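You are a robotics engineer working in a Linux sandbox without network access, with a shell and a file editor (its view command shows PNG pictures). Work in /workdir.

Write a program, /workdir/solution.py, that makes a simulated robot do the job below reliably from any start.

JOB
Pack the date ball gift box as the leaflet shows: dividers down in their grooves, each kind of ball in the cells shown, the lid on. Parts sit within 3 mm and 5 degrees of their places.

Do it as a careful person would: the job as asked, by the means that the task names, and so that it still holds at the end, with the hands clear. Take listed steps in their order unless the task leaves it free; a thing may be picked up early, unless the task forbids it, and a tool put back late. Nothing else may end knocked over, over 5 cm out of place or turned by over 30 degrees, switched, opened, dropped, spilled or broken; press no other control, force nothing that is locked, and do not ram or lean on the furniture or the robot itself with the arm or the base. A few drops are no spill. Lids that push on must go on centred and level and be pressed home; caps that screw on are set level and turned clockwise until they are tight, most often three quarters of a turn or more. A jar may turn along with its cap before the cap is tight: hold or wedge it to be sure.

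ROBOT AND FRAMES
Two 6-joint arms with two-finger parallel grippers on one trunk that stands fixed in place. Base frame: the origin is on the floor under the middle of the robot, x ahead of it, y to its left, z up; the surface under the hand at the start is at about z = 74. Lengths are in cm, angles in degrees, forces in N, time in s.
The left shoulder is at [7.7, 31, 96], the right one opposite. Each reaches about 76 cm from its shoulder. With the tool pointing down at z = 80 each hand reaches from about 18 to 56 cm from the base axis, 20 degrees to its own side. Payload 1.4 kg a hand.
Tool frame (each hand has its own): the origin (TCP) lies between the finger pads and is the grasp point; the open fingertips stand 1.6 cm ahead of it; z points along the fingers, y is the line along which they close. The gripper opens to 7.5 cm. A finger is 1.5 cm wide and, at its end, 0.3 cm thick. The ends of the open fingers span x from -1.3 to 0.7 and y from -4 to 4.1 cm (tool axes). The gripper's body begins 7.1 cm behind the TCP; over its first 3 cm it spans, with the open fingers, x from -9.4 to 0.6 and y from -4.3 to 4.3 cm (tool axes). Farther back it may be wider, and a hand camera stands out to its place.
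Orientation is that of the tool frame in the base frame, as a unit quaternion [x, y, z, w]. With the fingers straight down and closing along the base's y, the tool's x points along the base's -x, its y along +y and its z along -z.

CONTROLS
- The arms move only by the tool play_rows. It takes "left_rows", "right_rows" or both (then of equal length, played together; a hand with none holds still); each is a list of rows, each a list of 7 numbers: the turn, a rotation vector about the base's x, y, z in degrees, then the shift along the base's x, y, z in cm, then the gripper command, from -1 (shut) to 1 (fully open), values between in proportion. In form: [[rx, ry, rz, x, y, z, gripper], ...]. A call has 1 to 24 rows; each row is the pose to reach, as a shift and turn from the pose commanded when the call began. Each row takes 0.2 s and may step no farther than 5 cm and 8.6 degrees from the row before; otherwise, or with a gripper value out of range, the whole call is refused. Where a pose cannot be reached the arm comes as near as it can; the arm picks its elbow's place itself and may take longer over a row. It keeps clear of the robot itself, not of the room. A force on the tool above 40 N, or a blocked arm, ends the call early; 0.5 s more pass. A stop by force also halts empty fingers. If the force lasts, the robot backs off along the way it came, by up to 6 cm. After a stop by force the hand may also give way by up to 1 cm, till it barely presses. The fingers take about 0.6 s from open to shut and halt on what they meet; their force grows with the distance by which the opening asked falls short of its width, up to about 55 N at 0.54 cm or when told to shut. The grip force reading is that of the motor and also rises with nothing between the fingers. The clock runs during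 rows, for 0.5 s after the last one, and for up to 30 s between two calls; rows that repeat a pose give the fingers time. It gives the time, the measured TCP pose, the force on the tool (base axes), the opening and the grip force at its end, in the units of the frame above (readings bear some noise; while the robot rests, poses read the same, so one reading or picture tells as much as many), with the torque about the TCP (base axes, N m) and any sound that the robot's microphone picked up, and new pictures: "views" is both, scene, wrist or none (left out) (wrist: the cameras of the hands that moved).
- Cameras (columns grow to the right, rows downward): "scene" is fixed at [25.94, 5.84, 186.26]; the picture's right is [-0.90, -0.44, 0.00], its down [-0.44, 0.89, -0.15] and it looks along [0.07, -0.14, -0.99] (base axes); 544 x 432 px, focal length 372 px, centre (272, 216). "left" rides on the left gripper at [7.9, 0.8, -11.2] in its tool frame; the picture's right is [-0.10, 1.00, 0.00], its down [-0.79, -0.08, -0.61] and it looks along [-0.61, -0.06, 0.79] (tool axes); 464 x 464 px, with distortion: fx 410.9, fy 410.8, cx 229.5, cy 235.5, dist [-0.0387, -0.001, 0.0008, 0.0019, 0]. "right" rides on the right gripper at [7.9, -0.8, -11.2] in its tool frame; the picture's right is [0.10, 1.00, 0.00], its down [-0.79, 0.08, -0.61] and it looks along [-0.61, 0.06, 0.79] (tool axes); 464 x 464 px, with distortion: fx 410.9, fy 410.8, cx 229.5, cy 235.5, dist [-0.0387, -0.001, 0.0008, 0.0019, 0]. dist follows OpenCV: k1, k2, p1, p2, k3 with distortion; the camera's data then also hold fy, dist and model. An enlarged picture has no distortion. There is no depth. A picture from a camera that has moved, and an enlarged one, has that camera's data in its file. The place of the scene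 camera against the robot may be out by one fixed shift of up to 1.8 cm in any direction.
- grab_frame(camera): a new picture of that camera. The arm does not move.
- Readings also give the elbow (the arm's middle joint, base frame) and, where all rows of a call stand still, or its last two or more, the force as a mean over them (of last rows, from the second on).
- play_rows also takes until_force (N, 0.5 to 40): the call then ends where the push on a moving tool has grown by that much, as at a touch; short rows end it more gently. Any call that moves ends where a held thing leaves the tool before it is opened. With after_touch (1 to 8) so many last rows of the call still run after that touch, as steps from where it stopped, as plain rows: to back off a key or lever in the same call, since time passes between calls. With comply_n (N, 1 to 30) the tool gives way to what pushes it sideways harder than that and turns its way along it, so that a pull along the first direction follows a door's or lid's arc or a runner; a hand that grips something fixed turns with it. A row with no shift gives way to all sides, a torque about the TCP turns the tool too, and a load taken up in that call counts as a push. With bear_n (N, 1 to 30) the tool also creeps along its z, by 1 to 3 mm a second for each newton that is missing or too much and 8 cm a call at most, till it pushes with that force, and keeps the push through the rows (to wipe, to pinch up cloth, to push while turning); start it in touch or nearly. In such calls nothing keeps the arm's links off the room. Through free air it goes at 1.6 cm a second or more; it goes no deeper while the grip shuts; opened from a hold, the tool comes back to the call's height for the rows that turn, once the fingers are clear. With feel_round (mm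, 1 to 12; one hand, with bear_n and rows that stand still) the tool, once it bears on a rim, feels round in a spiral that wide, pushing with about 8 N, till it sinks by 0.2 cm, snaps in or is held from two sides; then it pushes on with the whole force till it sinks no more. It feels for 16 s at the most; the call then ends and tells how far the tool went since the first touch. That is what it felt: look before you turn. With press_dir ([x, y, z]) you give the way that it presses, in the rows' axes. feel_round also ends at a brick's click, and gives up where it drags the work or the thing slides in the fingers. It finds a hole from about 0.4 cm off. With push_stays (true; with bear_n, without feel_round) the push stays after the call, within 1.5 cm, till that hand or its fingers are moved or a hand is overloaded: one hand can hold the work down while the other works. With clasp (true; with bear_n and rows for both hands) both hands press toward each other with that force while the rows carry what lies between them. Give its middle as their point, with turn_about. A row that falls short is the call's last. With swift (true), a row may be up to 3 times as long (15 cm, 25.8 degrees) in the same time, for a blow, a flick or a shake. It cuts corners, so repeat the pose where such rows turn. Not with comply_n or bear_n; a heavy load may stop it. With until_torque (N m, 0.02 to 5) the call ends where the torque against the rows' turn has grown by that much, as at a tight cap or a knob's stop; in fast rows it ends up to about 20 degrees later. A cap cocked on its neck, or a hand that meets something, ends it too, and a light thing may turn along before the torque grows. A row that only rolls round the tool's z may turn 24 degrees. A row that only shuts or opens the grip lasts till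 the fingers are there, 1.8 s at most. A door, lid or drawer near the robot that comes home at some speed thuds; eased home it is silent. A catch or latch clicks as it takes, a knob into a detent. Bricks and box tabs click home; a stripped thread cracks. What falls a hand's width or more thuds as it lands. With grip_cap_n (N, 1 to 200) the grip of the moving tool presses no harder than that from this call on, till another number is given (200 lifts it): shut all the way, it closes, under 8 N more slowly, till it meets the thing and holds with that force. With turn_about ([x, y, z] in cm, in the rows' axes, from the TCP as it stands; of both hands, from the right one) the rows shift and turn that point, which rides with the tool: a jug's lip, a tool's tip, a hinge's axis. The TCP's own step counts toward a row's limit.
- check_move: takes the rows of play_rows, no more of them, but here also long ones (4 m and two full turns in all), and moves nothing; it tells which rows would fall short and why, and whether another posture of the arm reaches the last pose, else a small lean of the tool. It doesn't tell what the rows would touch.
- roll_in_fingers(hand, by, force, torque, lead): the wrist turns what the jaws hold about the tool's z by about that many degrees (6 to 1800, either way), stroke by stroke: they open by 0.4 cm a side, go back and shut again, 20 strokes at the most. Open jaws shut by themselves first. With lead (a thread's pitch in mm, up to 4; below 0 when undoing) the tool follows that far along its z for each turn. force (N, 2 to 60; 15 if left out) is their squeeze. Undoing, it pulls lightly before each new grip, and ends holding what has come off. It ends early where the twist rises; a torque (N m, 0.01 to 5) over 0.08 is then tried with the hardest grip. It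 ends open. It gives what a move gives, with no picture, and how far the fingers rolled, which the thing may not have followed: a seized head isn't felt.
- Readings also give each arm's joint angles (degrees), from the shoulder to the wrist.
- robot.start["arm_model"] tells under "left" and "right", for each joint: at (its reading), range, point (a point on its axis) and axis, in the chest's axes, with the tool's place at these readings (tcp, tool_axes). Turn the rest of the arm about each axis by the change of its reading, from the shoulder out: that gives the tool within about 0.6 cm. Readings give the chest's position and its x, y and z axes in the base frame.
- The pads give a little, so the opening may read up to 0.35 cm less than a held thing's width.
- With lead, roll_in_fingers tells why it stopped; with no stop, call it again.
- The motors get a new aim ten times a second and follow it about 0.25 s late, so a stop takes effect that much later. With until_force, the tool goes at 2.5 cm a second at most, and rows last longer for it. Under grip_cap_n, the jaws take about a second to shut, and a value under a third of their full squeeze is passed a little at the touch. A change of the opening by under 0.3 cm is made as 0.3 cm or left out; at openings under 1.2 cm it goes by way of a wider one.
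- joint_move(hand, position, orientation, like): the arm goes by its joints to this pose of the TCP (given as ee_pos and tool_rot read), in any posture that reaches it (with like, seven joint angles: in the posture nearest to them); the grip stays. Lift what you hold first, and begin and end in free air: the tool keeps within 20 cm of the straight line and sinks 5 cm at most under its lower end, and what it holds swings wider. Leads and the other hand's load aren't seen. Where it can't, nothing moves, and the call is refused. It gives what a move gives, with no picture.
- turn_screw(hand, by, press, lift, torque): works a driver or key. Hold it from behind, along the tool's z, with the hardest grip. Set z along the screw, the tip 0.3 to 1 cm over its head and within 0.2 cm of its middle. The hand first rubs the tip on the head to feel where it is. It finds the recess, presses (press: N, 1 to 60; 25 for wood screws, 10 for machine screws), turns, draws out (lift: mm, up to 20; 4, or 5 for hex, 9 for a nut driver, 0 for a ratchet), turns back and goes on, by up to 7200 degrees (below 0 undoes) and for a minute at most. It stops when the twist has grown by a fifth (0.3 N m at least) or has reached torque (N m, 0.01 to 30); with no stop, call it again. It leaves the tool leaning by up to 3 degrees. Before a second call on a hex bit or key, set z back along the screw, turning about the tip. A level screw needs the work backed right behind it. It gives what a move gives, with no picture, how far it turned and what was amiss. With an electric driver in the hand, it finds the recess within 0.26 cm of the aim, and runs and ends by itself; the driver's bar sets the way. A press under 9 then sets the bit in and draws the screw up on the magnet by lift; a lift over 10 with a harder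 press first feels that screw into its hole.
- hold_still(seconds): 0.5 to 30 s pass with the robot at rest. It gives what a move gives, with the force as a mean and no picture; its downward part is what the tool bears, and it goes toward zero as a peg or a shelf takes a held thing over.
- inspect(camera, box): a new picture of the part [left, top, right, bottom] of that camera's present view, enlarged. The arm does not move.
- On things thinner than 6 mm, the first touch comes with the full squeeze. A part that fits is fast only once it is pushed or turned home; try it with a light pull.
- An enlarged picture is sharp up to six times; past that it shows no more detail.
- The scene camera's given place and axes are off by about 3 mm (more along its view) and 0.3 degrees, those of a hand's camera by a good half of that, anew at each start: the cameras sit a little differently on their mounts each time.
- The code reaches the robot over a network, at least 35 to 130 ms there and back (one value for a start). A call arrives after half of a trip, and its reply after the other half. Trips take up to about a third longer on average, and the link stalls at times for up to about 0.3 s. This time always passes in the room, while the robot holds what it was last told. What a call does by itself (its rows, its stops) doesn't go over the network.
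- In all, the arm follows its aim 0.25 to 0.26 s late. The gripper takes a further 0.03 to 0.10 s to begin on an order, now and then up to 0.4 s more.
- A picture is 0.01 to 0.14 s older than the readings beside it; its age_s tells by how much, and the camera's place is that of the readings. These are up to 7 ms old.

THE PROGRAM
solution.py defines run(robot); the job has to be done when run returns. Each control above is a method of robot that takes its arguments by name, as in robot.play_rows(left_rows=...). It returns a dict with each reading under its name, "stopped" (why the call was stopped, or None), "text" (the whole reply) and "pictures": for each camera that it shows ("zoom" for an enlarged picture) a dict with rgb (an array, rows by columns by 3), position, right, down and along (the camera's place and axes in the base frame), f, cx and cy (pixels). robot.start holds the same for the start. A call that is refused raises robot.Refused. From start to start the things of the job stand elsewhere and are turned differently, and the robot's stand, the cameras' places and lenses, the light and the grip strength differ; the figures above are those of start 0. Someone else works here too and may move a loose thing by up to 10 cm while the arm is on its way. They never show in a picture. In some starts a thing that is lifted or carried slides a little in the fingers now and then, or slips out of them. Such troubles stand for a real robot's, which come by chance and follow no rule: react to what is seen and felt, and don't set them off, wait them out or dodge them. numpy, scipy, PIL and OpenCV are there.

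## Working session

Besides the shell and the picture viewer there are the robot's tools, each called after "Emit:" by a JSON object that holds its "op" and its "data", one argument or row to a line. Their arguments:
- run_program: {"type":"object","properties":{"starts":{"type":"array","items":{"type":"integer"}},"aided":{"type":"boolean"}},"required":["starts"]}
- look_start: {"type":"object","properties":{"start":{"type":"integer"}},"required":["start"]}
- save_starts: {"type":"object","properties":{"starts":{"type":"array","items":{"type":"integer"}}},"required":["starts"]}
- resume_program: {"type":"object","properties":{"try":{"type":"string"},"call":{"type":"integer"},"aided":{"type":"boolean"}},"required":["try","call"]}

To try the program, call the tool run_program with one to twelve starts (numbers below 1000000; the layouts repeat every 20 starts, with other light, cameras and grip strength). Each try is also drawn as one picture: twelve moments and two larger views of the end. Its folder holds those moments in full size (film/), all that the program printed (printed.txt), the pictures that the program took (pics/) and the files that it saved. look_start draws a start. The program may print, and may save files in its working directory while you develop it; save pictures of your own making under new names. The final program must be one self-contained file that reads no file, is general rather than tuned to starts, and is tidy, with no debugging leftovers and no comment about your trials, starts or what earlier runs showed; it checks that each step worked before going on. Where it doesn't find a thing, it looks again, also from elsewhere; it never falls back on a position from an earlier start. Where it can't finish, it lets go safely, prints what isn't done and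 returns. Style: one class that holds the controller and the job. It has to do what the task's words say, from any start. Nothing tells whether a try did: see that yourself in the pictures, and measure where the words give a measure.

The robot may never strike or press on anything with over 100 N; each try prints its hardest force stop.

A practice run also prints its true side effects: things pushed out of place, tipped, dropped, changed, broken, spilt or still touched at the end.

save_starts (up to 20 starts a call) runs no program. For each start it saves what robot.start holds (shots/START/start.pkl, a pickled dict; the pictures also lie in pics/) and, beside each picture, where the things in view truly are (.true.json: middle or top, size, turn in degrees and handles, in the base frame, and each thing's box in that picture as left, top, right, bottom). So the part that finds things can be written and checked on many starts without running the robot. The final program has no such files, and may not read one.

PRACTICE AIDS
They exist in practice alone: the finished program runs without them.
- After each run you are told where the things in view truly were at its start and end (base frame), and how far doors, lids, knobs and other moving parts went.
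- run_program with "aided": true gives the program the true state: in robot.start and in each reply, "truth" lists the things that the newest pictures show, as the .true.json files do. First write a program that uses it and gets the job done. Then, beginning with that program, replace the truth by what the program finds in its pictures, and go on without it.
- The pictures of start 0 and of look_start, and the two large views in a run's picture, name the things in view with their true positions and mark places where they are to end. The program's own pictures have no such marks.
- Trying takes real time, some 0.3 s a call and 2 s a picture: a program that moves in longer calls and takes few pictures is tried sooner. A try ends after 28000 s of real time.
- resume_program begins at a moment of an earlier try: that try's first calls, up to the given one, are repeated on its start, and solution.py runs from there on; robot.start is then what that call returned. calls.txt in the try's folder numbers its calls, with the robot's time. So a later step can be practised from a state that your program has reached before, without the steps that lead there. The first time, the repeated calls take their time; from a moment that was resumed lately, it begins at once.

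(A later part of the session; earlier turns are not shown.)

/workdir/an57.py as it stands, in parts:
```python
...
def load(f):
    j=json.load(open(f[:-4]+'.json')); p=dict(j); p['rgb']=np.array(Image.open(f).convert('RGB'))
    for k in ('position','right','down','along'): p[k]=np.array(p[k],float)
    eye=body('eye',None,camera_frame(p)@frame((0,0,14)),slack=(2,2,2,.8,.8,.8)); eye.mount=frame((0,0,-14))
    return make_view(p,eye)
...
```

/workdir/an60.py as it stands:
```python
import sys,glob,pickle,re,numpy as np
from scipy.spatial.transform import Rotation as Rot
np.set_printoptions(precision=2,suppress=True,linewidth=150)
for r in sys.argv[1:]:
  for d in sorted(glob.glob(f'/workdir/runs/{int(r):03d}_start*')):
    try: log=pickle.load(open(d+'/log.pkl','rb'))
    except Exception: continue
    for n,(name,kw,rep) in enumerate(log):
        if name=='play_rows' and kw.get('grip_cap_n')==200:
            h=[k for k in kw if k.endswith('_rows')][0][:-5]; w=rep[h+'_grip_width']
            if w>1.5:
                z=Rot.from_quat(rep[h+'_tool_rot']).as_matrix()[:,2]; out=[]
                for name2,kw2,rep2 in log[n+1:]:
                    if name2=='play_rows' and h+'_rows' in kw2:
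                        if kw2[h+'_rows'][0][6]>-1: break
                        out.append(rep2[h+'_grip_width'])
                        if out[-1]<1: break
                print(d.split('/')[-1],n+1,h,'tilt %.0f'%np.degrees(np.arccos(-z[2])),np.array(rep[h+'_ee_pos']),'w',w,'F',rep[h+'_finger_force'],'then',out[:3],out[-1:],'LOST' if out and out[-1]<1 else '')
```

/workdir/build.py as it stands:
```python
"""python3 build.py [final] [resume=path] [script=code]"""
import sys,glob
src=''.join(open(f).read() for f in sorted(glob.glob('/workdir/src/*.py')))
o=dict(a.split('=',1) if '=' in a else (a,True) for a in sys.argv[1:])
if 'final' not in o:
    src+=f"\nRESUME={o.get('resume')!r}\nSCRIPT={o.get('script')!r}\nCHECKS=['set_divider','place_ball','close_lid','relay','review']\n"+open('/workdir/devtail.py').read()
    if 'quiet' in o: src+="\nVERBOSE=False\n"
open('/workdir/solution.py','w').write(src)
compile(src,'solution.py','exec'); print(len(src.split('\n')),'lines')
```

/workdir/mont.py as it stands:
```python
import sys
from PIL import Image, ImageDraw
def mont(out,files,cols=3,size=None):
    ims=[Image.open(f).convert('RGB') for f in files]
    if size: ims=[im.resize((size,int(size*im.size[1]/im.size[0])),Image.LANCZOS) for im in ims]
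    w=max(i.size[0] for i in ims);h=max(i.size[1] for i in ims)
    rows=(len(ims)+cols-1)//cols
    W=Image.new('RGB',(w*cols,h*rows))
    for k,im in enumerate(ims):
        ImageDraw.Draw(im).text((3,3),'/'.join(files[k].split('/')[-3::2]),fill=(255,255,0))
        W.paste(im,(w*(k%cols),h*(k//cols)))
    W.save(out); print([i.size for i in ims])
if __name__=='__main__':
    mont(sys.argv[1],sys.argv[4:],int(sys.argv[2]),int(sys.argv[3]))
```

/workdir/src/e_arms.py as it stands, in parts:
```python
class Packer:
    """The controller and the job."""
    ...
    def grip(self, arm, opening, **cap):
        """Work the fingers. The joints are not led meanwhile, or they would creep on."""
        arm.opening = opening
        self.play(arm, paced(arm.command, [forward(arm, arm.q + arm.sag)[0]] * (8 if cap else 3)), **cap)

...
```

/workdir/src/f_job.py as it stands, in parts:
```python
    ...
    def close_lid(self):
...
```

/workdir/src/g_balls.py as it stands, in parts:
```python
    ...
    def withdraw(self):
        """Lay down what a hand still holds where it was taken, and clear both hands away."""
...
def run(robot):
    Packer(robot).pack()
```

```bash
cd /workdir && head -5 runs/055_start504/calls.txt | cut -c1-200; grep -l 'left the tool' runs/*/calls.txt | wc -l; grep -H 'left the tool' runs/*/dev.txt | cut -c1-120; python3 an60.py 56
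```

```text
1 2.5 s play_rows
2 2.5 s grab_frame
3 7.4 s play_rows
4 7.5 s grab_frame
5 12.7 s play_rows
0
runs/028_start6/dev.txt: !! 790 play_rows stopped in row 4 (left hand): the held thing left the tool; the commanded pose
runs/030_start6/dev.txt: !! 580 play_rows stopped in row 3 (left hand): the held thing left the tool; the commanded pose
runs/030_start6/dev.txt: !! 609 play_rows stopped in row 3 (left hand): the held thing left the tool; the commanded pose
runs/030_start6/dev.txt: !! 641 play_rows stopped in row 3 (left hand): the held thing left the tool; the commanded pose
runs/030_start6/dev.txt: !! 661 play_rows stopped in row 4 (left hand): the held thing left the tool; the commanded pose
runs/030_start6/dev.txt: !! 673 play_rows stopped in row 3 (left hand): the held thing left the tool; the commanded pose
runs/030_start6/dev.txt: !! 693 play_rows stopped in row 3 (left hand): the held thing left the tool; the commanded pose
runs/030_start6/dev.txt: !! 713 play_rows stopped in row 6 (left hand): the held thing left the tool; the commanded pose
runs/030_start6/dev.txt: !! 718 play_rows stopped in row 4 (left hand): the held thing left the tool; the commanded pose
runs/030_start6/dev.txt: !! 747 play_rows stopped in row 3 (left hand): the held thing left the tool; the commanded pose
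runs/030_start6/dev.txt: !! 757 play_rows stopped in row 3 (left hand): the held thing left the tool; the commanded pose
runs/030_start6/dev.txt: !! 769 play_rows stopped in row 3 (left hand): the held thing left the tool; the commanded pose
runs/030_start6/dev.txt: !! 774 play_rows stopped in row 4 (left hand): the held thing left the tool; the commanded pose
runs/030_start6/dev.txt: !! 779 play_rows stopped in row 3 (left hand): the held thing left the tool; the commanded pose
runs/030_start6/dev.txt: !! 784 play_rows stopped in row 4 (left hand): the held thing left the tool; the commanded pose
runs/030_start6/dev.txt: !! 794 play_rows stopped in row 3 (left hand): the held thing left the tool; the commanded pose
runs/030_start6/dev.txt: !! 798 play_rows stopped in row 8 (left hand): the held thing left the tool; the commanded pose
runs/030_start6/dev.txt: !! 804 play_rows stopped in row 3 (left hand): the held thing left the tool; the commanded pose
runs/030_start6/dev.txt: !! 809 play_rows stopped in row 1 (left hand): the held thing left the tool; the commanded pose
runs/030_start6/dev.txt: !! 814 play_rows stopped in row 4 (left hand): the held thing left the tool; the commanded pose
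runs/030_start6/dev.txt: !! 819 play_rows stopped in row 4 (left hand): the held thing left the tool; the commanded pose
runs/030_start6/dev.txt: !! 845 play_rows stopped in row 3 (left hand): the held thing left the tool; the commanded pose
runs/030_start6/dev.txt: !! 862 play_rows stopped in row 3 (left hand): the held thing left the tool; the commanded pose
runs/030_start6/dev.txt: !! 867 play_rows stopped in row 5 (left hand): the held thing left the tool; the commanded pose
runs/030_start6/dev.txt: !! 877 play_rows stopped in row 3 (left hand): the held thing left the tool; the commanded pose
runs/030_start6/dev.txt: !! 882 play_rows stopped in row 4 (left hand): the held thing left the tool; the commanded pose
runs/031_start22/dev.txt: !! 599 play_rows stopped in row 8 (left hand): the held thing left the tool; the commanded pos
runs/032_start22/dev.txt: !! 601 play_rows stopped in row 7 (left hand): the held thing left the tool; the commanded pos
runs/034_start22/dev.txt: !! 719 play_rows stopped in row 10 (right hand): the held thing left the tool; the commanded p
runs/034_start22/dev.txt: !! 834 play_rows stopped in row 3 (left hand): the held thing left the tool; the commanded pos
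runs/036_start22/dev.txt: !! 612 play_rows stopped in row 3 (left hand): the held thing left the tool; the commanded pos
runs/038_start47/dev.txt: !! 352 play_rows stopped in row 3 (left hand): the held thing left the tool; the commanded pos
runs/038_start47/dev.txt: !! 372 play_rows stopped in row 5 (left hand): the held thing left the tool; the commanded pos
runs/038_start50/dev.txt: !! 524 play_rows stopped in row 3 (left hand): the held thing left the tool; the commanded pos
runs/041_start49/dev.txt: !! 565 play_rows stopped in row 8 (right hand): the held thing left the tool; the commanded po
runs/041_start64/dev.txt: !! 669 play_rows stopped in row 8 (left hand): the held thing left the tool; the commanded pos
runs/056_start604/dev.txt: !! 881 play_rows stopped in row 7 (right hand): the held thing left the tool; the commanded p
runs/056_start616/dev.txt: !! 672 play_rows stopped in row 3 (left hand): the held thing left the tool; the commanded po
runs/056_start616/dev.txt: !! 849 play_rows stopped in row 7 (right hand): the held thing left the tool; the commanded p
runs/056_start616/dev.txt: !! 859 play_rows stopped in row 5 (right hand): the held thing left the tool; the commanded p
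runs/056_start618/dev.txt: !! 813 play_rows stopped in row 4 (right hand): the held thing left the tool; the commanded p
056_start604 879 right tilt 36 [59.2  -4.9  81.55] w 2.26 F 59.1 then [2.26, 0.0] [0.0] LOST
056_start604 891 right tilt 23 [49.5  -8.35 82.53] w 2.26 F 59.1 then [2.26, 2.26, 2.26] [2.26] 
056_start606 761 left tilt 33 [55.83  3.27 80.85] w 2.25 F 58.0 then [2.25, 2.25, 2.25] [2.25] 
056_start608 693 right tilt 16 [49.84 -6.29 81.73] w 2.29 F 55.4 then [2.29, 2.29, 2.29] [2.29] 
056_start610 769 right tilt 13 [48.81 -8.78 81.15] w 2.29 F 52.8 then [2.29, 2.29, 2.29] [2.29] 
056_start612 643 right tilt 9 [ 49.85 -12.14  81.42] w 2.29 F 59.8 then [2.29, 2.29, 2.29] [2.29] 
056_start614 680 left tilt 34 [55.15  2.56 80.73] w 2.25 F 53.2 then [2.25, 2.25, 2.25] [2.25] 
056_start615 799 right tilt 26 [50.45 -9.64 82.02] w 2.3 F 57.9 then [2.3, 2.3, 2.3] [2.3] 
056_start616 847 right tilt 32 [ 60.78 -14.28  81.7 ] w 2.3 F 59.1 then [2.3, 0.0] [0.0] LOST
056_start616 858 right tilt 21 [ 51.66 -14.19  82.63] w 2.3 F 59.6 then [0.0] [0.0] LOST
056_start616 870 right tilt 18 [ 52.76 -14.49  82.66] w 2.3 F 58.5 then [2.3, 2.3, 2.3] [2.3] 
056_start617 774 right tilt 21 [ 55.34 -11.81  81.36] w 2.29 F 51.1 then [2.29, 2.29, 2.29] [2.29] 
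056_start618 812 right tilt 11 [ 49.67 -13.7   81.49] w 2.3 F 58.9 then [0.0] [0.0] LOST
056_start618 825 right tilt 11 [ 49.04 -14.02  81.28] w 2.3 F 59.0 then [2.3, 2.3, 2.3] [2.3] 
056_start619 670 left tilt 19 [48.78  5.76 82.01] w 2.23 F 58.6 then [2.23, 2.23, 2.23] [2.23] 
056_start621 748 right tilt 14 [48.8  -4.16 81.05] w 2.28 F 51.3 then [2.28, 2.28, 2.28] [2.28] 
056_start621 827 right tilt 14 [31.54 -3.93 81.37] w 2.28 F 50.4 then [2.28, 2.28, 2.28] [2.28] 
```

```bash
cd /workdir && ls runs/056_start618/pics | tail -32 | head -24; awk '/== close_lid/{f=1} f' runs/056_start618/dev.txt | cut -c1-170 | head -50
```

```text
890_right.json
890_right.png
891_zoom.json
891_zoom.png
899_right.json
899_right.png
900_zoom.json
900_zoom.png
906_right.json
906_right.png
907_zoom.json
907_zoom.png
909_right.json
909_right.png
910_zoom.json
910_zoom.png
912_right.json
912_right.png
913_zoom.json
913_zoom.png
917_right.json
917_right.png
918_zoom.json
918_zoom.png
== close_lid
 fit398 c807 0.1s lid:200/0.85 r=0.85[ 0.05  0.1   0.05 -0.05 -0.1  -0.02]
 fit399 c807 0.1s lid:200/0.85 r=0.85[-0.01 -0.01 -0.01 -0.01  0.01  0.02]
 fit400 c807 0.1s lid:99/0.47 r=0.47[ 0.03  0.31  0.    0.11 -0.08  0.1 ]
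 fit401 c807 0.0s lid:101/0.48 r=0.48[ 0.07  0.09  0.03  0.   -0.06  0.07]
 fit402 c807 0.0s lid:201/0.86 r=0.86[ 0.14  0.1   0.33 -0.04  1.52 -0.02]
 fit403 c807 0.1s lid:200/0.85 r=0.85[-0.1  -0.02 -0.04 -0.01  0.04  0.02]
 fit404 c807 0.0s lid:201/0.86 r=0.86[-0.01  0.02 -0.01  0.    0.01  0.  ]
 fit405 c809 0.1s lid:80/0.77 r=0.77[ 0.15 -0.25  0.12  0.01 -0.45 -0.07]
 fit406 c811 0.0s lid:58/0.62 r=0.62[-0.02 -0.37 -0.29  0.08 -0.2  -0.01]
 !! 813 play_rows stopped in row 4 (right hand): the held thing left the tool; the commanded pose is now the measured one ['stopped in row 4 (right hand): the held thing 
 fit407 c817 0.1s lid:79/0.46 r=0.46[-0.41 -0.86  1.62  0.02 -0.27 -0.47]
 fit408 c817 0.1s lid:76/0.44 r=0.44[ 0.1  -0.22  0.2   0.08 -0.01 -0.09]
 fit409 c817 0.1s lid:51/0.26 r=0.26[ 0.19 -1.1  -1.03  0.08  0.17 -0.43]
 fit410 c817 0.1s lid:59/0.31 r=0.31[ 0.65 -0.29  0.24  0.1   0.19 -0.1 ]
 fit411 c817 0.0s lid:53/0.33 r=0.33[-0.25 -1.21  1.22  0.13 -0.18 -0.54]
 fit412 c817 0.0s lid:51/0.33 r=0.33[ 0.15 -0.19  0.42  0.06 -0.06 -0.08]
 fit413 c817 0.0s lid:175/0.83 r=0.83[ 0.06  0.63  0.12 -0.24  0.02  0.15]
 fit414 c817 0.1s lid:176/0.83 r=0.83[ 0.   -0.01 -0.01 -0.    0.    0.  ]
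 fit415 c817 0.0s lid:172/0.82 r=0.82[-0.83 -1.61  3.06  0.38 -0.25 -0.  ]
 fit416 c817 0.1s lid:173/0.82 r=0.82[ 0.   -0.02  0.02  0.   -0.    0.  ]
 fit417 c817 0.0s lid:174/0.82 r=0.82[ 2.06  0.64  0.51 -0.23  0.66  0.16]
 fit418 c817 0.1s lid:173/0.82 r=0.82[ 0.01 -0.02 -0.02  0.    0.    0.  ]
 fit419 c817 0.0s lid:176/0.83 r=0.83[ 0.  0. -0. -0.  0.  0.]
 fit420 c819 0.0s lid:84/0.75 r=0.75[-0.48 -0.29  0.32  0.14 -0.42  0.05]
 fit421 c821 0.0s lid:59/0.61 r=0.61[-0.14 -0.09 -0.3   0.06 -0.18  0.01]
 fit422 c824 0.1s lid:54/0.57 r=0.57[ 0.1   0.01  0.18 -0.02  0.12 -0.01]
 fit423 c828 0.1s box:67/0.86 sho:1/1.00 l=0.85[-0.94 -0.06  0.02 -0.11  0.28  0.06]
 fit424 c828 0.2s box:195/0.89 sho:1/1.00 l=0.88[-0.06  0.07 -0.01  0.04 -0.   -0.02]
 fit425 c828 0.1s box:43/0.54 sho:0/0.00 l=0.53[-0.91  0.16  0.41 -0.12  1.8   0.03]
 fit426 c828 0.2s box:198/0.86 sho:2/0.50 l=0.85[-0.09 -0.17 -0.04 -0.04  0.1   0.01]
 fit427 c828 0.1s box:31/0.34 sho:0/0.00 l=0.31[-0.75 -0.47 -1.4   0.06  0.74  0.03]
 fit428 c828 0.1s box:67/0.27 sho:0/0.00 l=0.26[-0.06  0.11 -0.18  0.07  0.03  0.01]
 fit429 c828 0.1s box:197/0.87 sho:2/0.50 l=0.86[-0.01 -0.    0.    0.    0.   -0.01]
 fit430 c831 0.4s box:244/0.78 lid:144/0.86 r=0.69[ 0.25 -0.73 -0.19 -0.04 -0.65  0.09] l=0.82[ 0.08  0.06  0.09 -0.02  0.11  0.06]
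align 4.48 [-1.25 -1.35  0.82 -1.25 -1.35 -0.17 -1.25 -1.35  0.17 -1.25 -1.35 -0.82]
align 1.21 [-0.16 -0.12  0.01 -0.02 -0.12  0.03 -0.16 -0.17 -0.03 -0.02 -0.17 -0.01]
align 1.37 [-0.11 -0.14  0.04 -0.17 -0.14  0.02 -0.11 -0.12 -0.02 -0.17 -0.12 -0.04]
align 1.05 [-0.06 -0.21  0.01  0.04 -0.21  0.05 -0.06 -0.25 -0.05  0.04 -0.25 -0.01]
align 1.52 [ 0.11  0.03 -0.01  0.09  0.03  0.05  0.11  0.03 -0.05  0.09  0.04  0.01]
 fit431 c840 0.3s box:243/0.79 lid:143/0.77 r=0.68[-0.2  -0.11 -0.02  0.07 -0.09 -0.06] l=0.77[-0.1  -0.04 -0.05 -0.01  0.04 -0.04]
align 1.43 [ 0.2  -0.11  0.06  0.22 -0.11 -0.05  0.2  -0.11  0.05  0.22 -0.11 -0.06]
align 1.15 [-0.08 -0.02 -0.06  0.15 -0.02  0.15 -0.08 -0.1  -0.15  0.15 -0.1   0.06]
align 1.24 [-0.03  0.04 -0.01 -0.    0.04  0.06 -0.03  0.03 -0.06 -0.    0.03  0.01]
 fit432 c846 0.2s box:212/0.74 lid:171/0.81 r=0.67[ 0.14  0.34  0.02  0.02  0.03 -0.01] l=0.75[ 0.01  0.18 -0.02  0.03 -0.    0.05]
align 1.26 [-0.04  0.06  0.   -0.04  0.06  0.09 -0.04  0.06 -0.09 -0.04  0.06 -0.  ]
 fit433 c849 0.2s box:138/0.73 lid:148/0.86 r=0.56[ 0.12 -0.23  0.24 -0.03  0.08  0.1 ] l=0.84[ 0.07  0.03 -0.01  0.02 -0.05  0.03]
enter [-0.11 -0.03  0.07 -0.12 -0.03 -0.23 -0.12 -0.03 -0.36 -0.13 -0.03 -0.67] True
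 fit434 c852 0.2s box:131/0.71 lid:141/0.82 r=0.52[-0.01  0.04  0.07 -0.    0.03 -0.01] l=0.80[ 0.02 -0.02 -0.02 -0.   -0.   -0.01]
enter [-0.11 -0.04 -0.19 -0.12 -0.04 -0.56 -0.12 -0.04 -0.66 -0.13 -0.04 -1.02] True
```

```bash
cd /workdir && ls runs/056_start618/pics | grep png | awk -F_ '$1>=805 && $1<=835' ; d=runs/056_start618/pics; python3 mont.py v/m.png 3 464 $d/809_right.png $d/811_right.png $d/817_right.png $d/824_right.png $d/83[01]_*.png
```

```text
805_zoom.png
814_right.png
815_zoom.png
821_right.png
822_zoom.png
825_left.png
826_left.png
833_left.png
834_right.png
835_zoom.pngTraceback (most recent call last):
  File "/workdir/mont.py", line 14, in <module>
    mont(sys.argv[1],sys.argv[4:],int(sys.argv[2]),int(sys.argv[3]))
    ~~~~^^^^^^^^^^^^^^^^^^^^^^^^^^^^^^^^^^^^^^^^^^^^^^^^^^^^^^^^^^^^
  File "/workdir/mont.py", line 4, in mont
    ims=[Image.open(f).convert('RGB') for f in files]
         ~~~~~~~~~~^^^
    fp = builtins.open(filename, "rb")
FileNotFoundError: [Errno 2] No such file or directory: 'runs/056_start618/pics/809_right.png'
```

View /workdir/v/m.png

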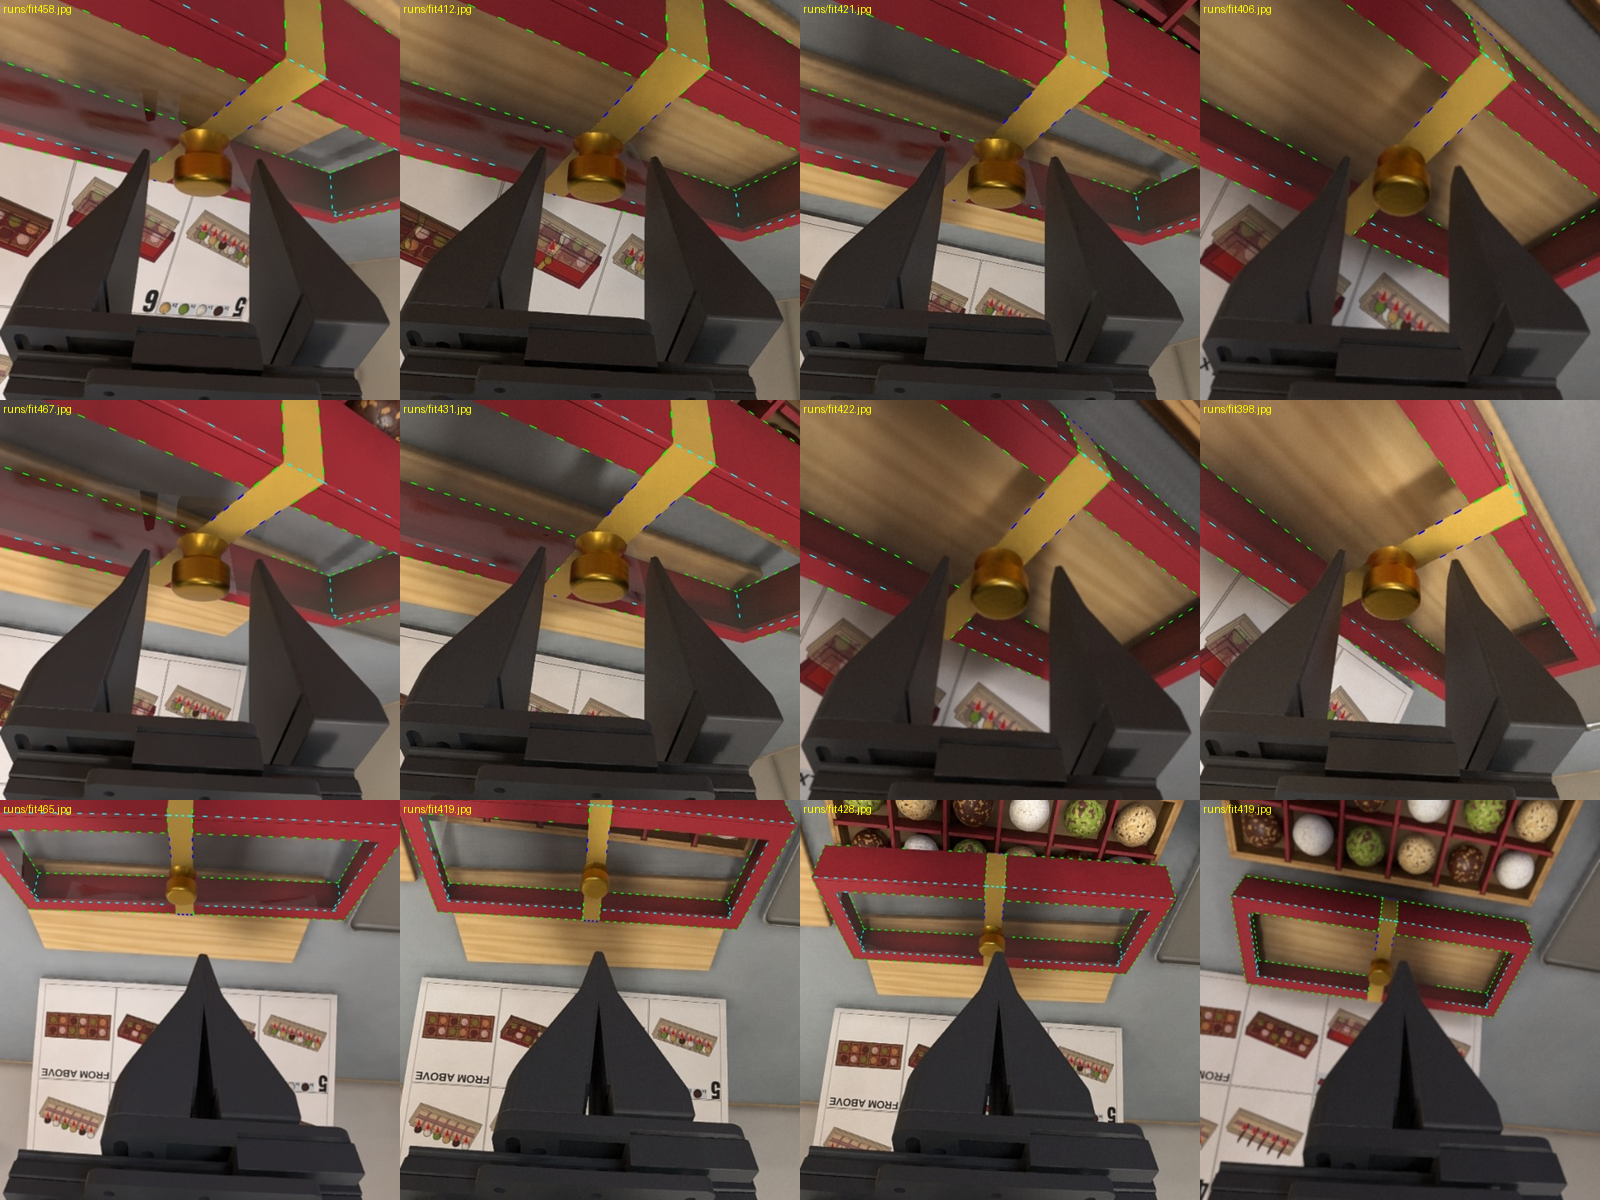

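```bash
cd /workdir && grep -B1 '== close_lid' runs/056_start6{08,14,10}/dev.txt; n=$(grep -B1 '== close_lid' runs/056_start608/dev.txt | head -1 | awk '{print $3}'); python3 build.py quiet resume=/workdir/runs/056_start608/state$n.pkl script="P.robot.drop=0.7; P.close_lid(); P.withdraw(); P.find(P.left,P.box) if 0 else None"; echo $n
```

```text
runs/056_start608/dev.txt-== checkpoint 683
runs/056_start608/dev.txt:== close_lid
--
runs/056_start614/dev.txt-== checkpoint 672
runs/056_start614/dev.txt:== close_lid
--
runs/056_start610/dev.txt-== checkpoint 758
runs/056_start610/dev.txt:== close_lid
1788 lines
683
```

Emit:
{"op": "resume_program", "data": {
  "try": "056_start608",
  "call": 683,
  "aided": true
}}

```text
start 608: the program ran to its end; ended at 1194 s after 49 calls; force stops 0; side effects: none; picture: runs/057_start608/film.png
truly, at the start (base frame, cm): wooden gift box middle [32.2, -3.3, 75.5], turned -98.0 degrees; long divider middle [39.7, -27.1, 76.3], turned -5.0 degrees; short divider middle [39.5, -30.2, 76.3], turned -5.0 degrees; short divider middle [39.2, -33.3, 76.3], turned -5.0 degrees; short divider middle [39.0, -36.4, 76.3], turned -5.0 degrees; short divider middle [38.7, -39.5, 76.3], turned -5.0 degrees; short divider middle [38.5, -42.6, 76.3], turned -5.0 degrees; coconut ball middle [45.7, 38.9, 75.6], turned 21.0 degrees; plain date ball middle [43.6, 31.7, 76.0], turned 48.0 degrees; sesame ball middle [25.6, 31.6, 76.0], turned -72.0 degrees; pistachio ball middle [28.3, 38.1, 75.6], turned 88.0 degrees; coconut ball middle [37.9, 39.9, 75.6], turned -135.0 degrees; plain date ball middle [43.9, 25.2, 76.0], turned 88.0 degrees; sesame ball middle [25.6, 25.4, 76.0], turned 110.0 degrees; pistachio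 ball middle [31.7, 31.7, 76.0], turned -150.0 degrees; coconut ball middle [37.5, 29.3, 76.0], turned 175.0 degrees
truly, at the end (base frame, cm): wooden gift box middle [31.5, -4.0, 75.5], turned -97.0 degrees; long divider middle [31.5, -4.0, 75.9], turned 83.0 degrees; short divider middle [30.4, -13.1, 75.9], turned -6.0 degrees; short divider middle [31.0, -8.5, 75.9], turned -6.0 degrees; short divider middle [31.6, -3.9, 75.9], turned -7.0 degrees; short divider middle [32.1, 0.6, 75.9], turned -7.0 degrees; short divider middle [32.6, 5.2, 75.9], turned -7.0 degrees; coconut ball middle [29.5, -1.3, 76.4], turned -122.0 degrees; plain date ball middle [29.1, -6.0, 76.4], turned -15.0 degrees; sesame ball middle [28.4, -10.6, 76.4], turned 141.0 degrees; pistachio ball middle [27.8, -15.1, 76.4], turned -61.0 degrees; coconut ball middle [32.9, -11.1, 76.4], turned 118.0 degrees; plain date ball middle [32.5, -15.6, 76.4], turned 34.0 degrees; sesame ball middle [30.6, 7.8, 76.4], turned 78.0 degrees; pistachio ball middle [30.0, 3.2, 76.4], turned 154.0 degrees; coconut ball middle [35.1, 7.3, 76.4], turned 137.0 degrees
cpu 6 calls 732
```

```bash
cd /workdir && cut -c1-170 runs/057_start608/dev.txt | head -90
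```

```text
== checkpoint 683
== close_lid
 fit372 c686 0.0s lid:212/0.87 r=0.87[-0.06  0.01 -0.03 -0.08 -0.08 -0.02]
 fit373 c686 0.0s lid:212/0.87 r=0.87[ 0.02 -0.02  0.   -0.01 -0.    0.01]
 fit374 c686 0.0s lid:212/0.87 r=0.87[ 0.03  0.03  0.28 -0.07  1.54 -0.02]
 fit375 c686 0.0s lid:212/0.87 r=0.87[-0.06 -0.03 -0.02 -0.01  0.03  0.01]
 fit376 c686 0.0s lid:109/0.48 r=0.48[-0.43  0.07 -0.28 -0.04 -0.55  0.  ]
 fit377 c686 0.1s lid:211/0.86 r=0.86[ 0.36 -0.07 -0.03 -0.05 -1.16 -0.01]
 fit378 c686 0.0s lid:211/0.86 r=0.86[-0.   -0.01  0.   -0.    0.    0.  ]
 fit379 c688 0.0s lid:78/0.68 r=0.68[-0.01  0.19  0.08 -0.11 -0.07 -0.15]
 fit380 c690 0.0s lid:62/0.73 r=0.73[ 0.07  0.11 -0.08  0.   -0.05  0.03]
DROP at row 5 of 14
 fit381 c696 0.0s lid:192/0.83 r=0.83[-0.84  1.56  5.5  -0.53 -0.3   0.27]
 fit382 c696 0.0s lid:186/0.80 r=0.80[ 0.    0.01  0.05 -0.   -0.01  0.01]
 fit383 c696 0.0s lid:192/0.83 r=0.83[-1.72 -0.89  5.42  0.1  -0.56  0.14]
 fit384 c696 0.1s lid:186/0.80 r=0.80[ 0.    0.    0.05 -0.   -0.01  0.01]
 fit385 c696 0.0s lid:192/0.83 r=0.83[-0.22 -0.1   5.62 -0.08 -0.09  0.19]
 fit386 c696 0.0s lid:186/0.80 r=0.80[ 0.    0.01  0.04 -0.01 -0.01  0.01]
 fit387 c696 0.0s lid:187/0.81 r=0.81[-0.  0. -0. -0.  0.  0.]
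 fit388 c698 0.0s lid:86/0.76 r=0.76[-0.16  0.16 -0.06 -0.08 -0.07 -0.05]
 fit389 c700 0.0s lid:59/0.74 r=0.74[-0.03  0.01 -0.04 -0.01 -0.03  0.01]
 fit390 c704 0.1s box:49/0.91 sho:6/1.00 l=0.88[-0.62  0.1   1.45 -0.22  0.27  0.14]
 fit391 c704 0.1s box:150/0.93 sho:4/0.67 l=0.90[ 0.17 -0.03  0.11 -0.02 -0.04  0.04]
 fit392 c704 0.1s box:30/0.45 sho:2/1.00 l=0.47[-0.3  -0.33 -0.08 -0.08  0.49  0.11]
 fit393 c704 0.1s box:115/0.56 sho:2/1.00 l=0.56[-0.06  0.37  0.02  0.07  0.13  0.08]
 fit394 c704 0.1s box:12/0.13 sho:0/0.00 l=0.15[ 0.17 -0.15  0.27 -0.1   0.21  0.36]
 fit395 c704 0.1s box:26/0.11 sho:0/0.00 l=0.11[ 0.04  0.15  0.03  0.09 -0.1  -0.08]
 fit396 c704 0.1s box:153/0.96 sho:3/0.50 l=0.91[ 0.03  0.    0.02 -0.   -0.01  0.01]
 fit397 c707 0.3s box:213/0.91 lid:168/0.88 r=0.76[-0.12 -0.17  0.   -0.12  0.15 -0.01] l=0.89[-0.   -0.2   0.01 -0.04 -0.03 -0.01]
align 3.71 [-1.04 -0.96  1.17 -0.88 -0.99 -0.72 -1.05 -1.03  0.72 -0.88 -1.06 -1.17]
align 0.95 [-0.18 -0.26  0.15 -0.19 -0.26 -0.08 -0.18 -0.26  0.08 -0.19 -0.26 -0.15]
align 1.24 [ 0.02 -0.   -0.01 -0.02 -0.   -0.01  0.02  0.01  0.01 -0.02  0.01  0.01]
 fit398 c713 0.2s box:181/0.80 lid:165/0.85 r=0.79[-0.14  0.19 -0.   -0.02 -0.05 -0.03] l=0.78[0.04 0.1  0.   0.01 0.   0.04]
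align 1.12 [ 0.08  0.02 -0.03  0.03  0.02 -0.02  0.08  0.04  0.02  0.03  0.04  0.03]
 fit399 c716 0.2s box:99/0.70 lid:137/0.90 r=0.66[ 0.03 -0.21 -0.04  0.02  0.03  0.02] l=0.79[-0.1   0.13 -0.03  0.05 -0.01 -0.06]
enter [-0.08 -0.12 -0.05 -0.11 -0.12 -0.57 -0.09 -0.11 -0.4  -0.11 -0.12 -0.92] True
 fit400 c720 0.2s box:78/0.69 lid:135/0.88 r=0.70[-0.   -0.05 -0.01  0.02 -0.    0.01] l=0.78[ 0.01  0.03 -0.02  0.    0.01  0.02]
enter [-0.11 -0.11 -0.43 -0.11 -0.12 -1.01 -0.12 -0.12 -0.81 -0.11 -0.13 -1.39] True
press [-0.11 -0.11  1.77 -0.11 -0.12  1.19 -0.12 -0.12  1.39 -0.11 -0.13  0.81]
bear 2 [ 3.1  3.3 -0.4] [ 0.49  0.13  0.13 -0.07  0.02 -0.22]
bear 2 [0.7 1.  0. ] [ 0.    0.27  0.1  -0.08  0.04 -0.16]
 fit401 c724 0.2s box:41/0.55 lid:102/0.73 r=0.54[ 0.13  0.13 -0.14  0.05 -0.08 -0.06] l=0.66[-0.01 -0.09 -0.01 -0.04 -0.   -0.01]
proud [-0.17 -0.11  0.07 -0.13 -0.11  0.11 -0.17 -0.12  0.03 -0.13 -0.12  0.07]
bear 0 [ 1.8  1.3 -2.1] [ 0.03  0.12  0.06 -0.05 -0.01  0.03]
 fit402 c729 0.2s box:44/0.61 lid:154/0.75 l=0.69[ 0.25 -0.16  0.07 -0.02 -0.04  0.03] r=0.64[ 0.21 -0.03  0.03 -0.01  0.   -0.1 ]
proud [-0.13 -0.09 -0.08 -0.11 -0.09  0.03 -0.13 -0.09 -0.06 -0.11 -0.09  0.06]
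```

View /workdir/runs/057_start608/film.png

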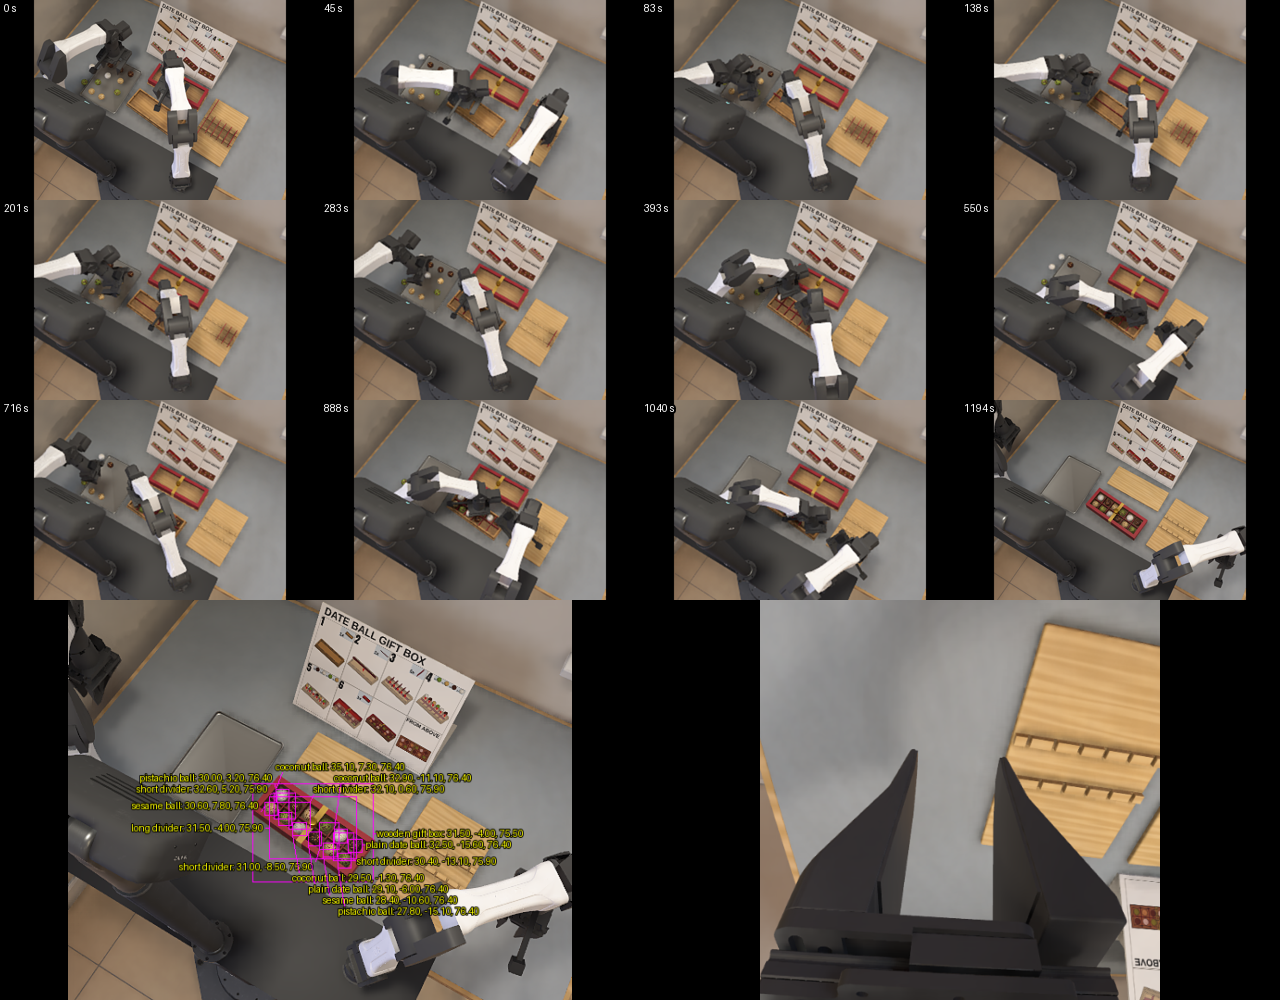

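```bash
cd /workdir && cat > exp_late.txt <<'EOF'
_st = Packer.station
def station(self, arm, over, target, bearings):
    _st(self, arm, over, target, bearings)
    if not self.__dict__.get('dropped'):
        self.dropped = True; print('DROP over the box'); self.grip(arm, 5); self.grip(arm, 0)
Packer.station = station
try:
    P.close_lid()
finally:
    P.withdraw()
EOF
python3 - <<'EOF'
import subprocess
s=open('/workdir/exp_late.txt').read().replace("_st = Packer.station","Packer._st = Packer.station").replace("_st(self, arm","self._st(arm")
subprocess.run(['python3','build.py','quiet','resume=/workdir/runs/056_start608/state683.pkl','script='+s],cwd='/workdir')
EOF
```

```text
1788 lines
```

Emit:
{"op": "resume_program", "data": {
  "try": "056_start608",
  "call": 683,
  "aided": true
}}

```text
start 608: the program ran to its end; ended at 1205 s after 57 calls; force stops 0; side effects: none; picture: runs/058_start608/film.png
truly, at the start (base frame, cm): wooden gift box middle [32.2, -3.3, 75.5], turned -98.0 degrees; long divider middle [39.7, -27.1, 76.3], turned -5.0 degrees; short divider middle [39.5, -30.2, 76.3], turned -5.0 degrees; short divider middle [39.2, -33.3, 76.3], turned -5.0 degrees; short divider middle [39.0, -36.4, 76.3], turned -5.0 degrees; short divider middle [38.7, -39.5, 76.3], turned -5.0 degrees; short divider middle [38.5, -42.6, 76.3], turned -5.0 degrees; coconut ball middle [45.7, 38.9, 75.6], turned 21.0 degrees; plain date ball middle [43.6, 31.7, 76.0], turned 48.0 degrees; sesame ball middle [25.6, 31.6, 76.0], turned -72.0 degrees; pistachio ball middle [28.3, 38.1, 75.6], turned 88.0 degrees; coconut ball middle [37.9, 39.9, 75.6], turned -135.0 degrees; plain date ball middle [43.9, 25.2, 76.0], turned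 88.0 degrees; sesame ball middle [25.6, 25.4, 76.0], turned 110.0 degrees; pistachio ball middle [31.7, 31.7, 76.0], turned -150.0 degrees; coconut ball middle [37.5, 29.3, 76.0], turned 175.0 degrees
truly, at the end (base frame, cm): wooden gift box middle [31.6, -4.1, 75.5], turned -97.0 degrees; long divider middle [31.5, -4.0, 75.9], turned 83.0 degrees; short divider middle [30.4, -13.2, 75.9], turned -6.0 degrees; short divider middle [31.0, -8.6, 75.9], turned -6.0 degrees; short divider middle [31.6, -4.0, 75.9], turned -7.0 degrees; short divider middle [32.1, 0.6, 75.9], turned -7.0 degrees; short divider middle [32.6, 5.1, 75.9], turned -7.0 degrees; coconut ball middle [29.5, -1.4, 76.4], turned -122.0 degrees; plain date ball middle [29.1, -6.0, 76.4], turned -15.0 degrees; sesame ball middle [28.4, -10.7, 76.4], turned 141.0 degrees; pistachio ball middle [27.8, -15.1, 76.4], turned -61.0 degrees; coconut ball middle [32.9, -11.2, 76.4], turned 118.0 degrees; plain date ball middle [32.5, -15.7, 76.4], turned 34.0 degrees; sesame ball middle [30.7, 7.7, 76.4], turned 77.0 degrees; pistachio ball middle [30.1, 3.1, 76.4], turned 154.0 degrees; coconut ball middle [35.2, 7.2, 76.4], turned 135.0 degrees
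cpu 7 calls 740
```

```bash
cd /workdir && cut -c1-150 runs/058_start608/dev.txt | grep -v '^align' | sed -n '12,70p'; f=$(grep -A12 'DROP' runs/058_start608/dev.txt | grep -o 'fit[0-9]*' | head -8 | tail -2); l=$(ls runs/058_start608/fit*.jpg | tail -1); python3 mont.py v/m.png 2 464 $(for x in $f; do echo runs/058_start608/$x.jpg; done) $(ls runs/058_start608/pics/*_left.png | tail -1) $(ls runs/058_start608/pics/*_right.png | tail -1)
```

```text
DROP over the box
 fit381 c698 0.0s lid:42/0.22 r=0.22[ 0.26 -0.23  0.34  0.14  0.07 -0.29]
 fit382 c698 0.0s lid:41/0.22 r=0.22[ 0.11  0.84  0.04 -0.06  0.01 -0.14]
 fit383 c698 0.0s lid:27/0.14 r=0.14[-0.36  0.03  0.04 -0.01 -0.07  0.02]
 fit384 c698 0.0s lid:27/0.14 r=0.14[ 0.25  0.57 -0.07  0.06  0.13 -0.29]
 fit385 c698 0.0s lid:27/0.14 r=0.14[-0.01  0.1   0.18 -0.02  0.02 -0.01]
 fit386 c698 0.0s lid:27/0.14 r=0.14[-0.13  1.03 -0.23  0.01  0.07 -0.31]
 fit387 c698 0.0s lid:47/0.57 r=0.57[ 0.62  0.27 -0.77 -0.02  0.08  0.05]
 fit388 c698 0.0s lid:53/0.64 r=0.64[-0.46  0.47 -0.28 -0.05 -0.08  0.04]
 fit389 c698 0.0s lid:45/0.48 r=0.48[ 0.58  0.2  -0.87 -0.    0.09 -0.01]
 fit390 c698 0.0s lid:45/0.49 r=0.49[ 0.08  0.01 -0.05  0.01  0.05 -0.01]
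 fit391 c698 0.0s lid:80/0.90 r=0.90[ 0.43  0.45 -1.01 -0.05  0.07 -0.18]
 fit392 c698 0.0s lid:78/0.81 r=0.81[ 0.05  0.58 -0.03 -0.06  0.01  0.08]
 fit393 c698 0.0s lid:98/0.81 r=0.81[-0.    0.05 -0.   -0.01  0.    0.01]
 fit394 c700 0.0s lid:99/0.88 r=0.88[-0.36 -0.07 -0.21  0.04 -0.27 -0.05]
 fit395 c702 0.0s lid:42/0.69 r=0.69[-0.09  0.01 -0.18 -0.02 -0.11  0.03]
 fit396 c706 0.1s box:49/0.91 sho:5/0.83 l=0.86[-0.59  0.12  1.49 -0.24  0.33  0.13]
 fit397 c706 0.1s box:145/0.88 sho:3/0.50 l=0.84[ 0.13 -0.09  0.13 -0.04 -0.03  0.02]
 fit398 c706 0.1s box:30/0.45 sho:2/1.00 l=0.49[-0.37 -0.23 -0.1  -0.06  0.06  0.1 ]
 fit399 c706 0.1s box:118/0.57 sho:2/1.00 l=0.57[0.03 0.19 0.06 0.03 0.02 0.04]
 fit400 c706 0.1s box:18/0.21 sho:0/0.00 l=0.23[-1.09 -1.11 -0.45 -0.03 -0.06 -0.21]
 fit401 c706 0.1s box:48/0.21 sho:0/0.00 l=0.21[ 0.2  -0.9   0.03 -0.13 -0.04 -0.17]
 fit402 c706 0.1s box:156/0.95 sho:4/0.67 l=0.91[ 0.03 -0.01  0.04 -0.01 -0.01  0.  ]
 fit403 c709 0.3s box:211/0.86 lid:156/0.81 r=0.77[-0.33 -0.01 -0.07 -0.11  0.15  0.  ] l=0.83[-0.03 -0.14  0.01 -0.02 -0.01 -0.01]
 fit404 c719 0.2s box:190/0.79 lid:163/0.80 r=0.75[-0.03 -0.12 -0.1   0.04 -0.07 -0.02] l=0.77[ 0.06 -0.08  0.01 -0.06 -0.02  0.02]
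 fit405 c722 0.2s box:126/0.76 lid:135/0.84 r=0.60[ 0.19  0.08  0.14  0.    0.05 -0.01] l=0.85[-0.01  0.33 -0.05  0.1  -0.04  0.02]
enter [-0.   -0.12 -0.05 -0.01 -0.12 -0.47 -0.01 -0.12 -0.4  -0.01 -0.12 -0.83] True
 fit406 c725 0.2s box:111/0.77 lid:142/0.89 r=0.71[ 0.01  0.    0.01  0.    0.02 -0.  ] l=0.81[-0.06  0.02 -0.    0.01  0.   -0.02]
enter [-0.04 -0.12 -0.22 -0.04 -0.12 -0.73 -0.05 -0.12 -0.62 -0.05 -0.13 -1.13] True
press [-0.04 -0.12  1.98 -0.04 -0.12  1.47 -0.05 -0.12  1.58 -0.05 -0.13  1.07]
bear 2 [ 2.9  3.  -2.5] [-0.03  0.24  0.09 -0.11 -0.   -0.33]
bear 2 [0.9 0.4 1.1] [ 0.05  0.23  0.01 -0.11 -0.08 -0.3 ]
 fit407 c729 0.2s box:46/0.62 lid:108/0.73 r=0.62[ 0.09  0.02 -0.02  0.01  0.01 -0.03] l=0.69[-0.05 -0.15 -0.03 -0.05  0.03 -0.02]
proud [-0.18 -0.1   0.05 -0.13 -0.1   0.14 -0.18 -0.12  0.04 -0.13 -0.12  0.13]
bear 2 [-0.1  0.7  3.4] [-0.01  0.19 -0.05 -0.07 -0.09  0.28]
 fit408 c732 0.2s box:44/0.59 lid:103/0.72 r=0.55[ 0.15 -0.03  0.1  -0.02  0.02  0.02] l=0.69[ 0.1  -0.07 -0.   -0.01 -0.03  0.01]
proud [-0.16 -0.11  0.01 -0.11 -0.11  0.03 -0.16 -0.13  0.01 -0.11 -0.13  0.03]
bear 0 [ 2.2  2.9 -0.8] [ 0.09 -0.07  0.15 -0.01  0.01  0.11]
 fit409 c737 0.2s box:41/0.53 lid:142/0.76 l=0.71[ 0.18 -0.07  0.08 -0.02 -0.03  0.04] r=0.60[-0.03 -0.09 -0.09 -0.04 -0.06 -0.12]
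proud [-0.1  -0.09 -0.08 -0.11 -0.09  0.04 -0.1  -0.09 -0.06 -0.11 -0.09  0.06]
[(464, 464), (464, 464), (464, 464), (464, 464)]
```

View /workdir/v/m.png

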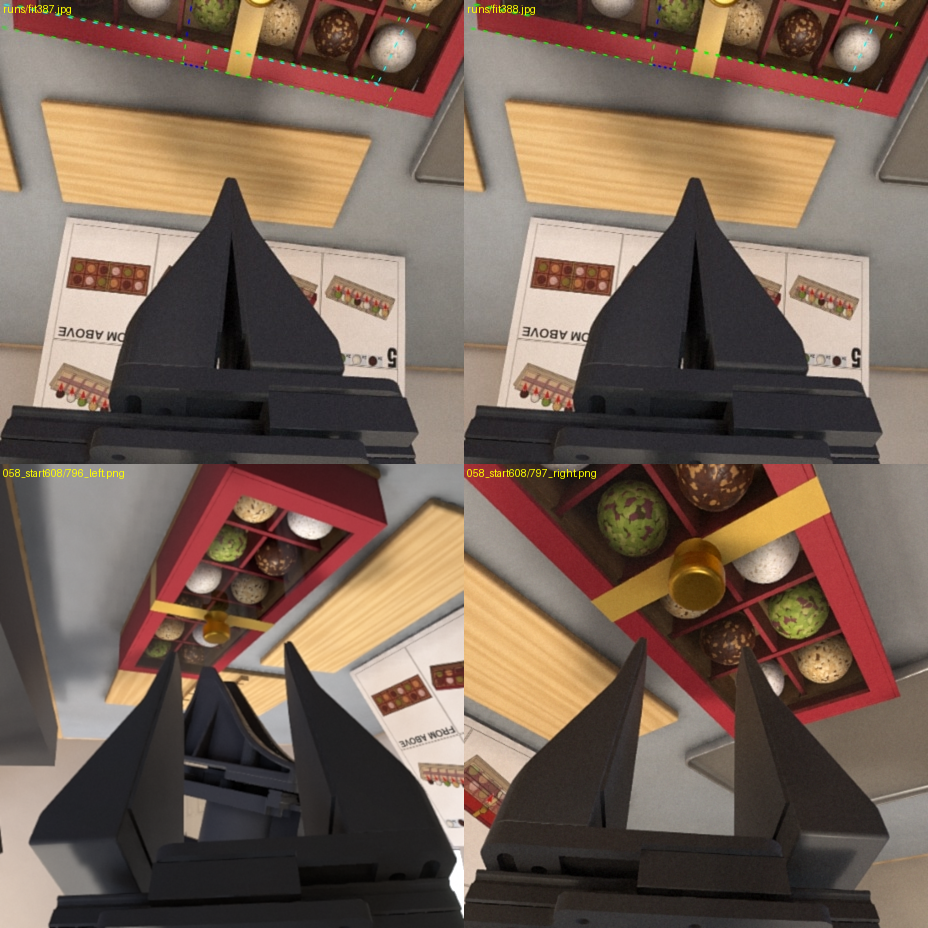

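```bash
cd /workdir && python3 - <<'EOF'
import pickle,numpy as np
for d,calls in (('056_start604',(879,881,891)),('056_start616',(847,849,858)),('056_start616',(858,859,870)),('056_start618',(812,813,825))):
    log=pickle.load(open(f'runs/{d}/log.pkl','rb'))
    print(d,[log[c-1][2]['right_ee_pos'] for c in calls], [ (n+1,log[n][2].get('right_ee_pos')) for n in range(calls[1],calls[1]+2)])
EOF
```

```text
056_start604 [[59.2, -4.9, 81.55], [44.18, -9.15, 90.18], [49.5, -8.35, 82.53]] [(882, [44.18, -9.15, 90.19]), (883, [44.18, -9.15, 90.19])]
056_start616 [[60.78, -14.28, 81.7], [47.25, -14.15, 90.37], [51.66, -14.19, 82.63]] [(850, [47.26, -14.15, 90.38]), (851, [47.26, -14.15, 90.38])]
056_start616 [[51.66, -14.19, 82.63], [51.68, -14.18, 87.14], [52.76, -14.49, 82.66]] [(860, [44.73, -13.73, 90.9]), (861, [42.25, -14.19, 98.22])]
056_start618 [[49.67, -13.7, 81.49], [49.57, -13.74, 85.41], [49.04, -14.02, 81.28]] [(814, [34.75, -15.3, 90.65]), (815, [34.72, -15.3, 90.64])]
```

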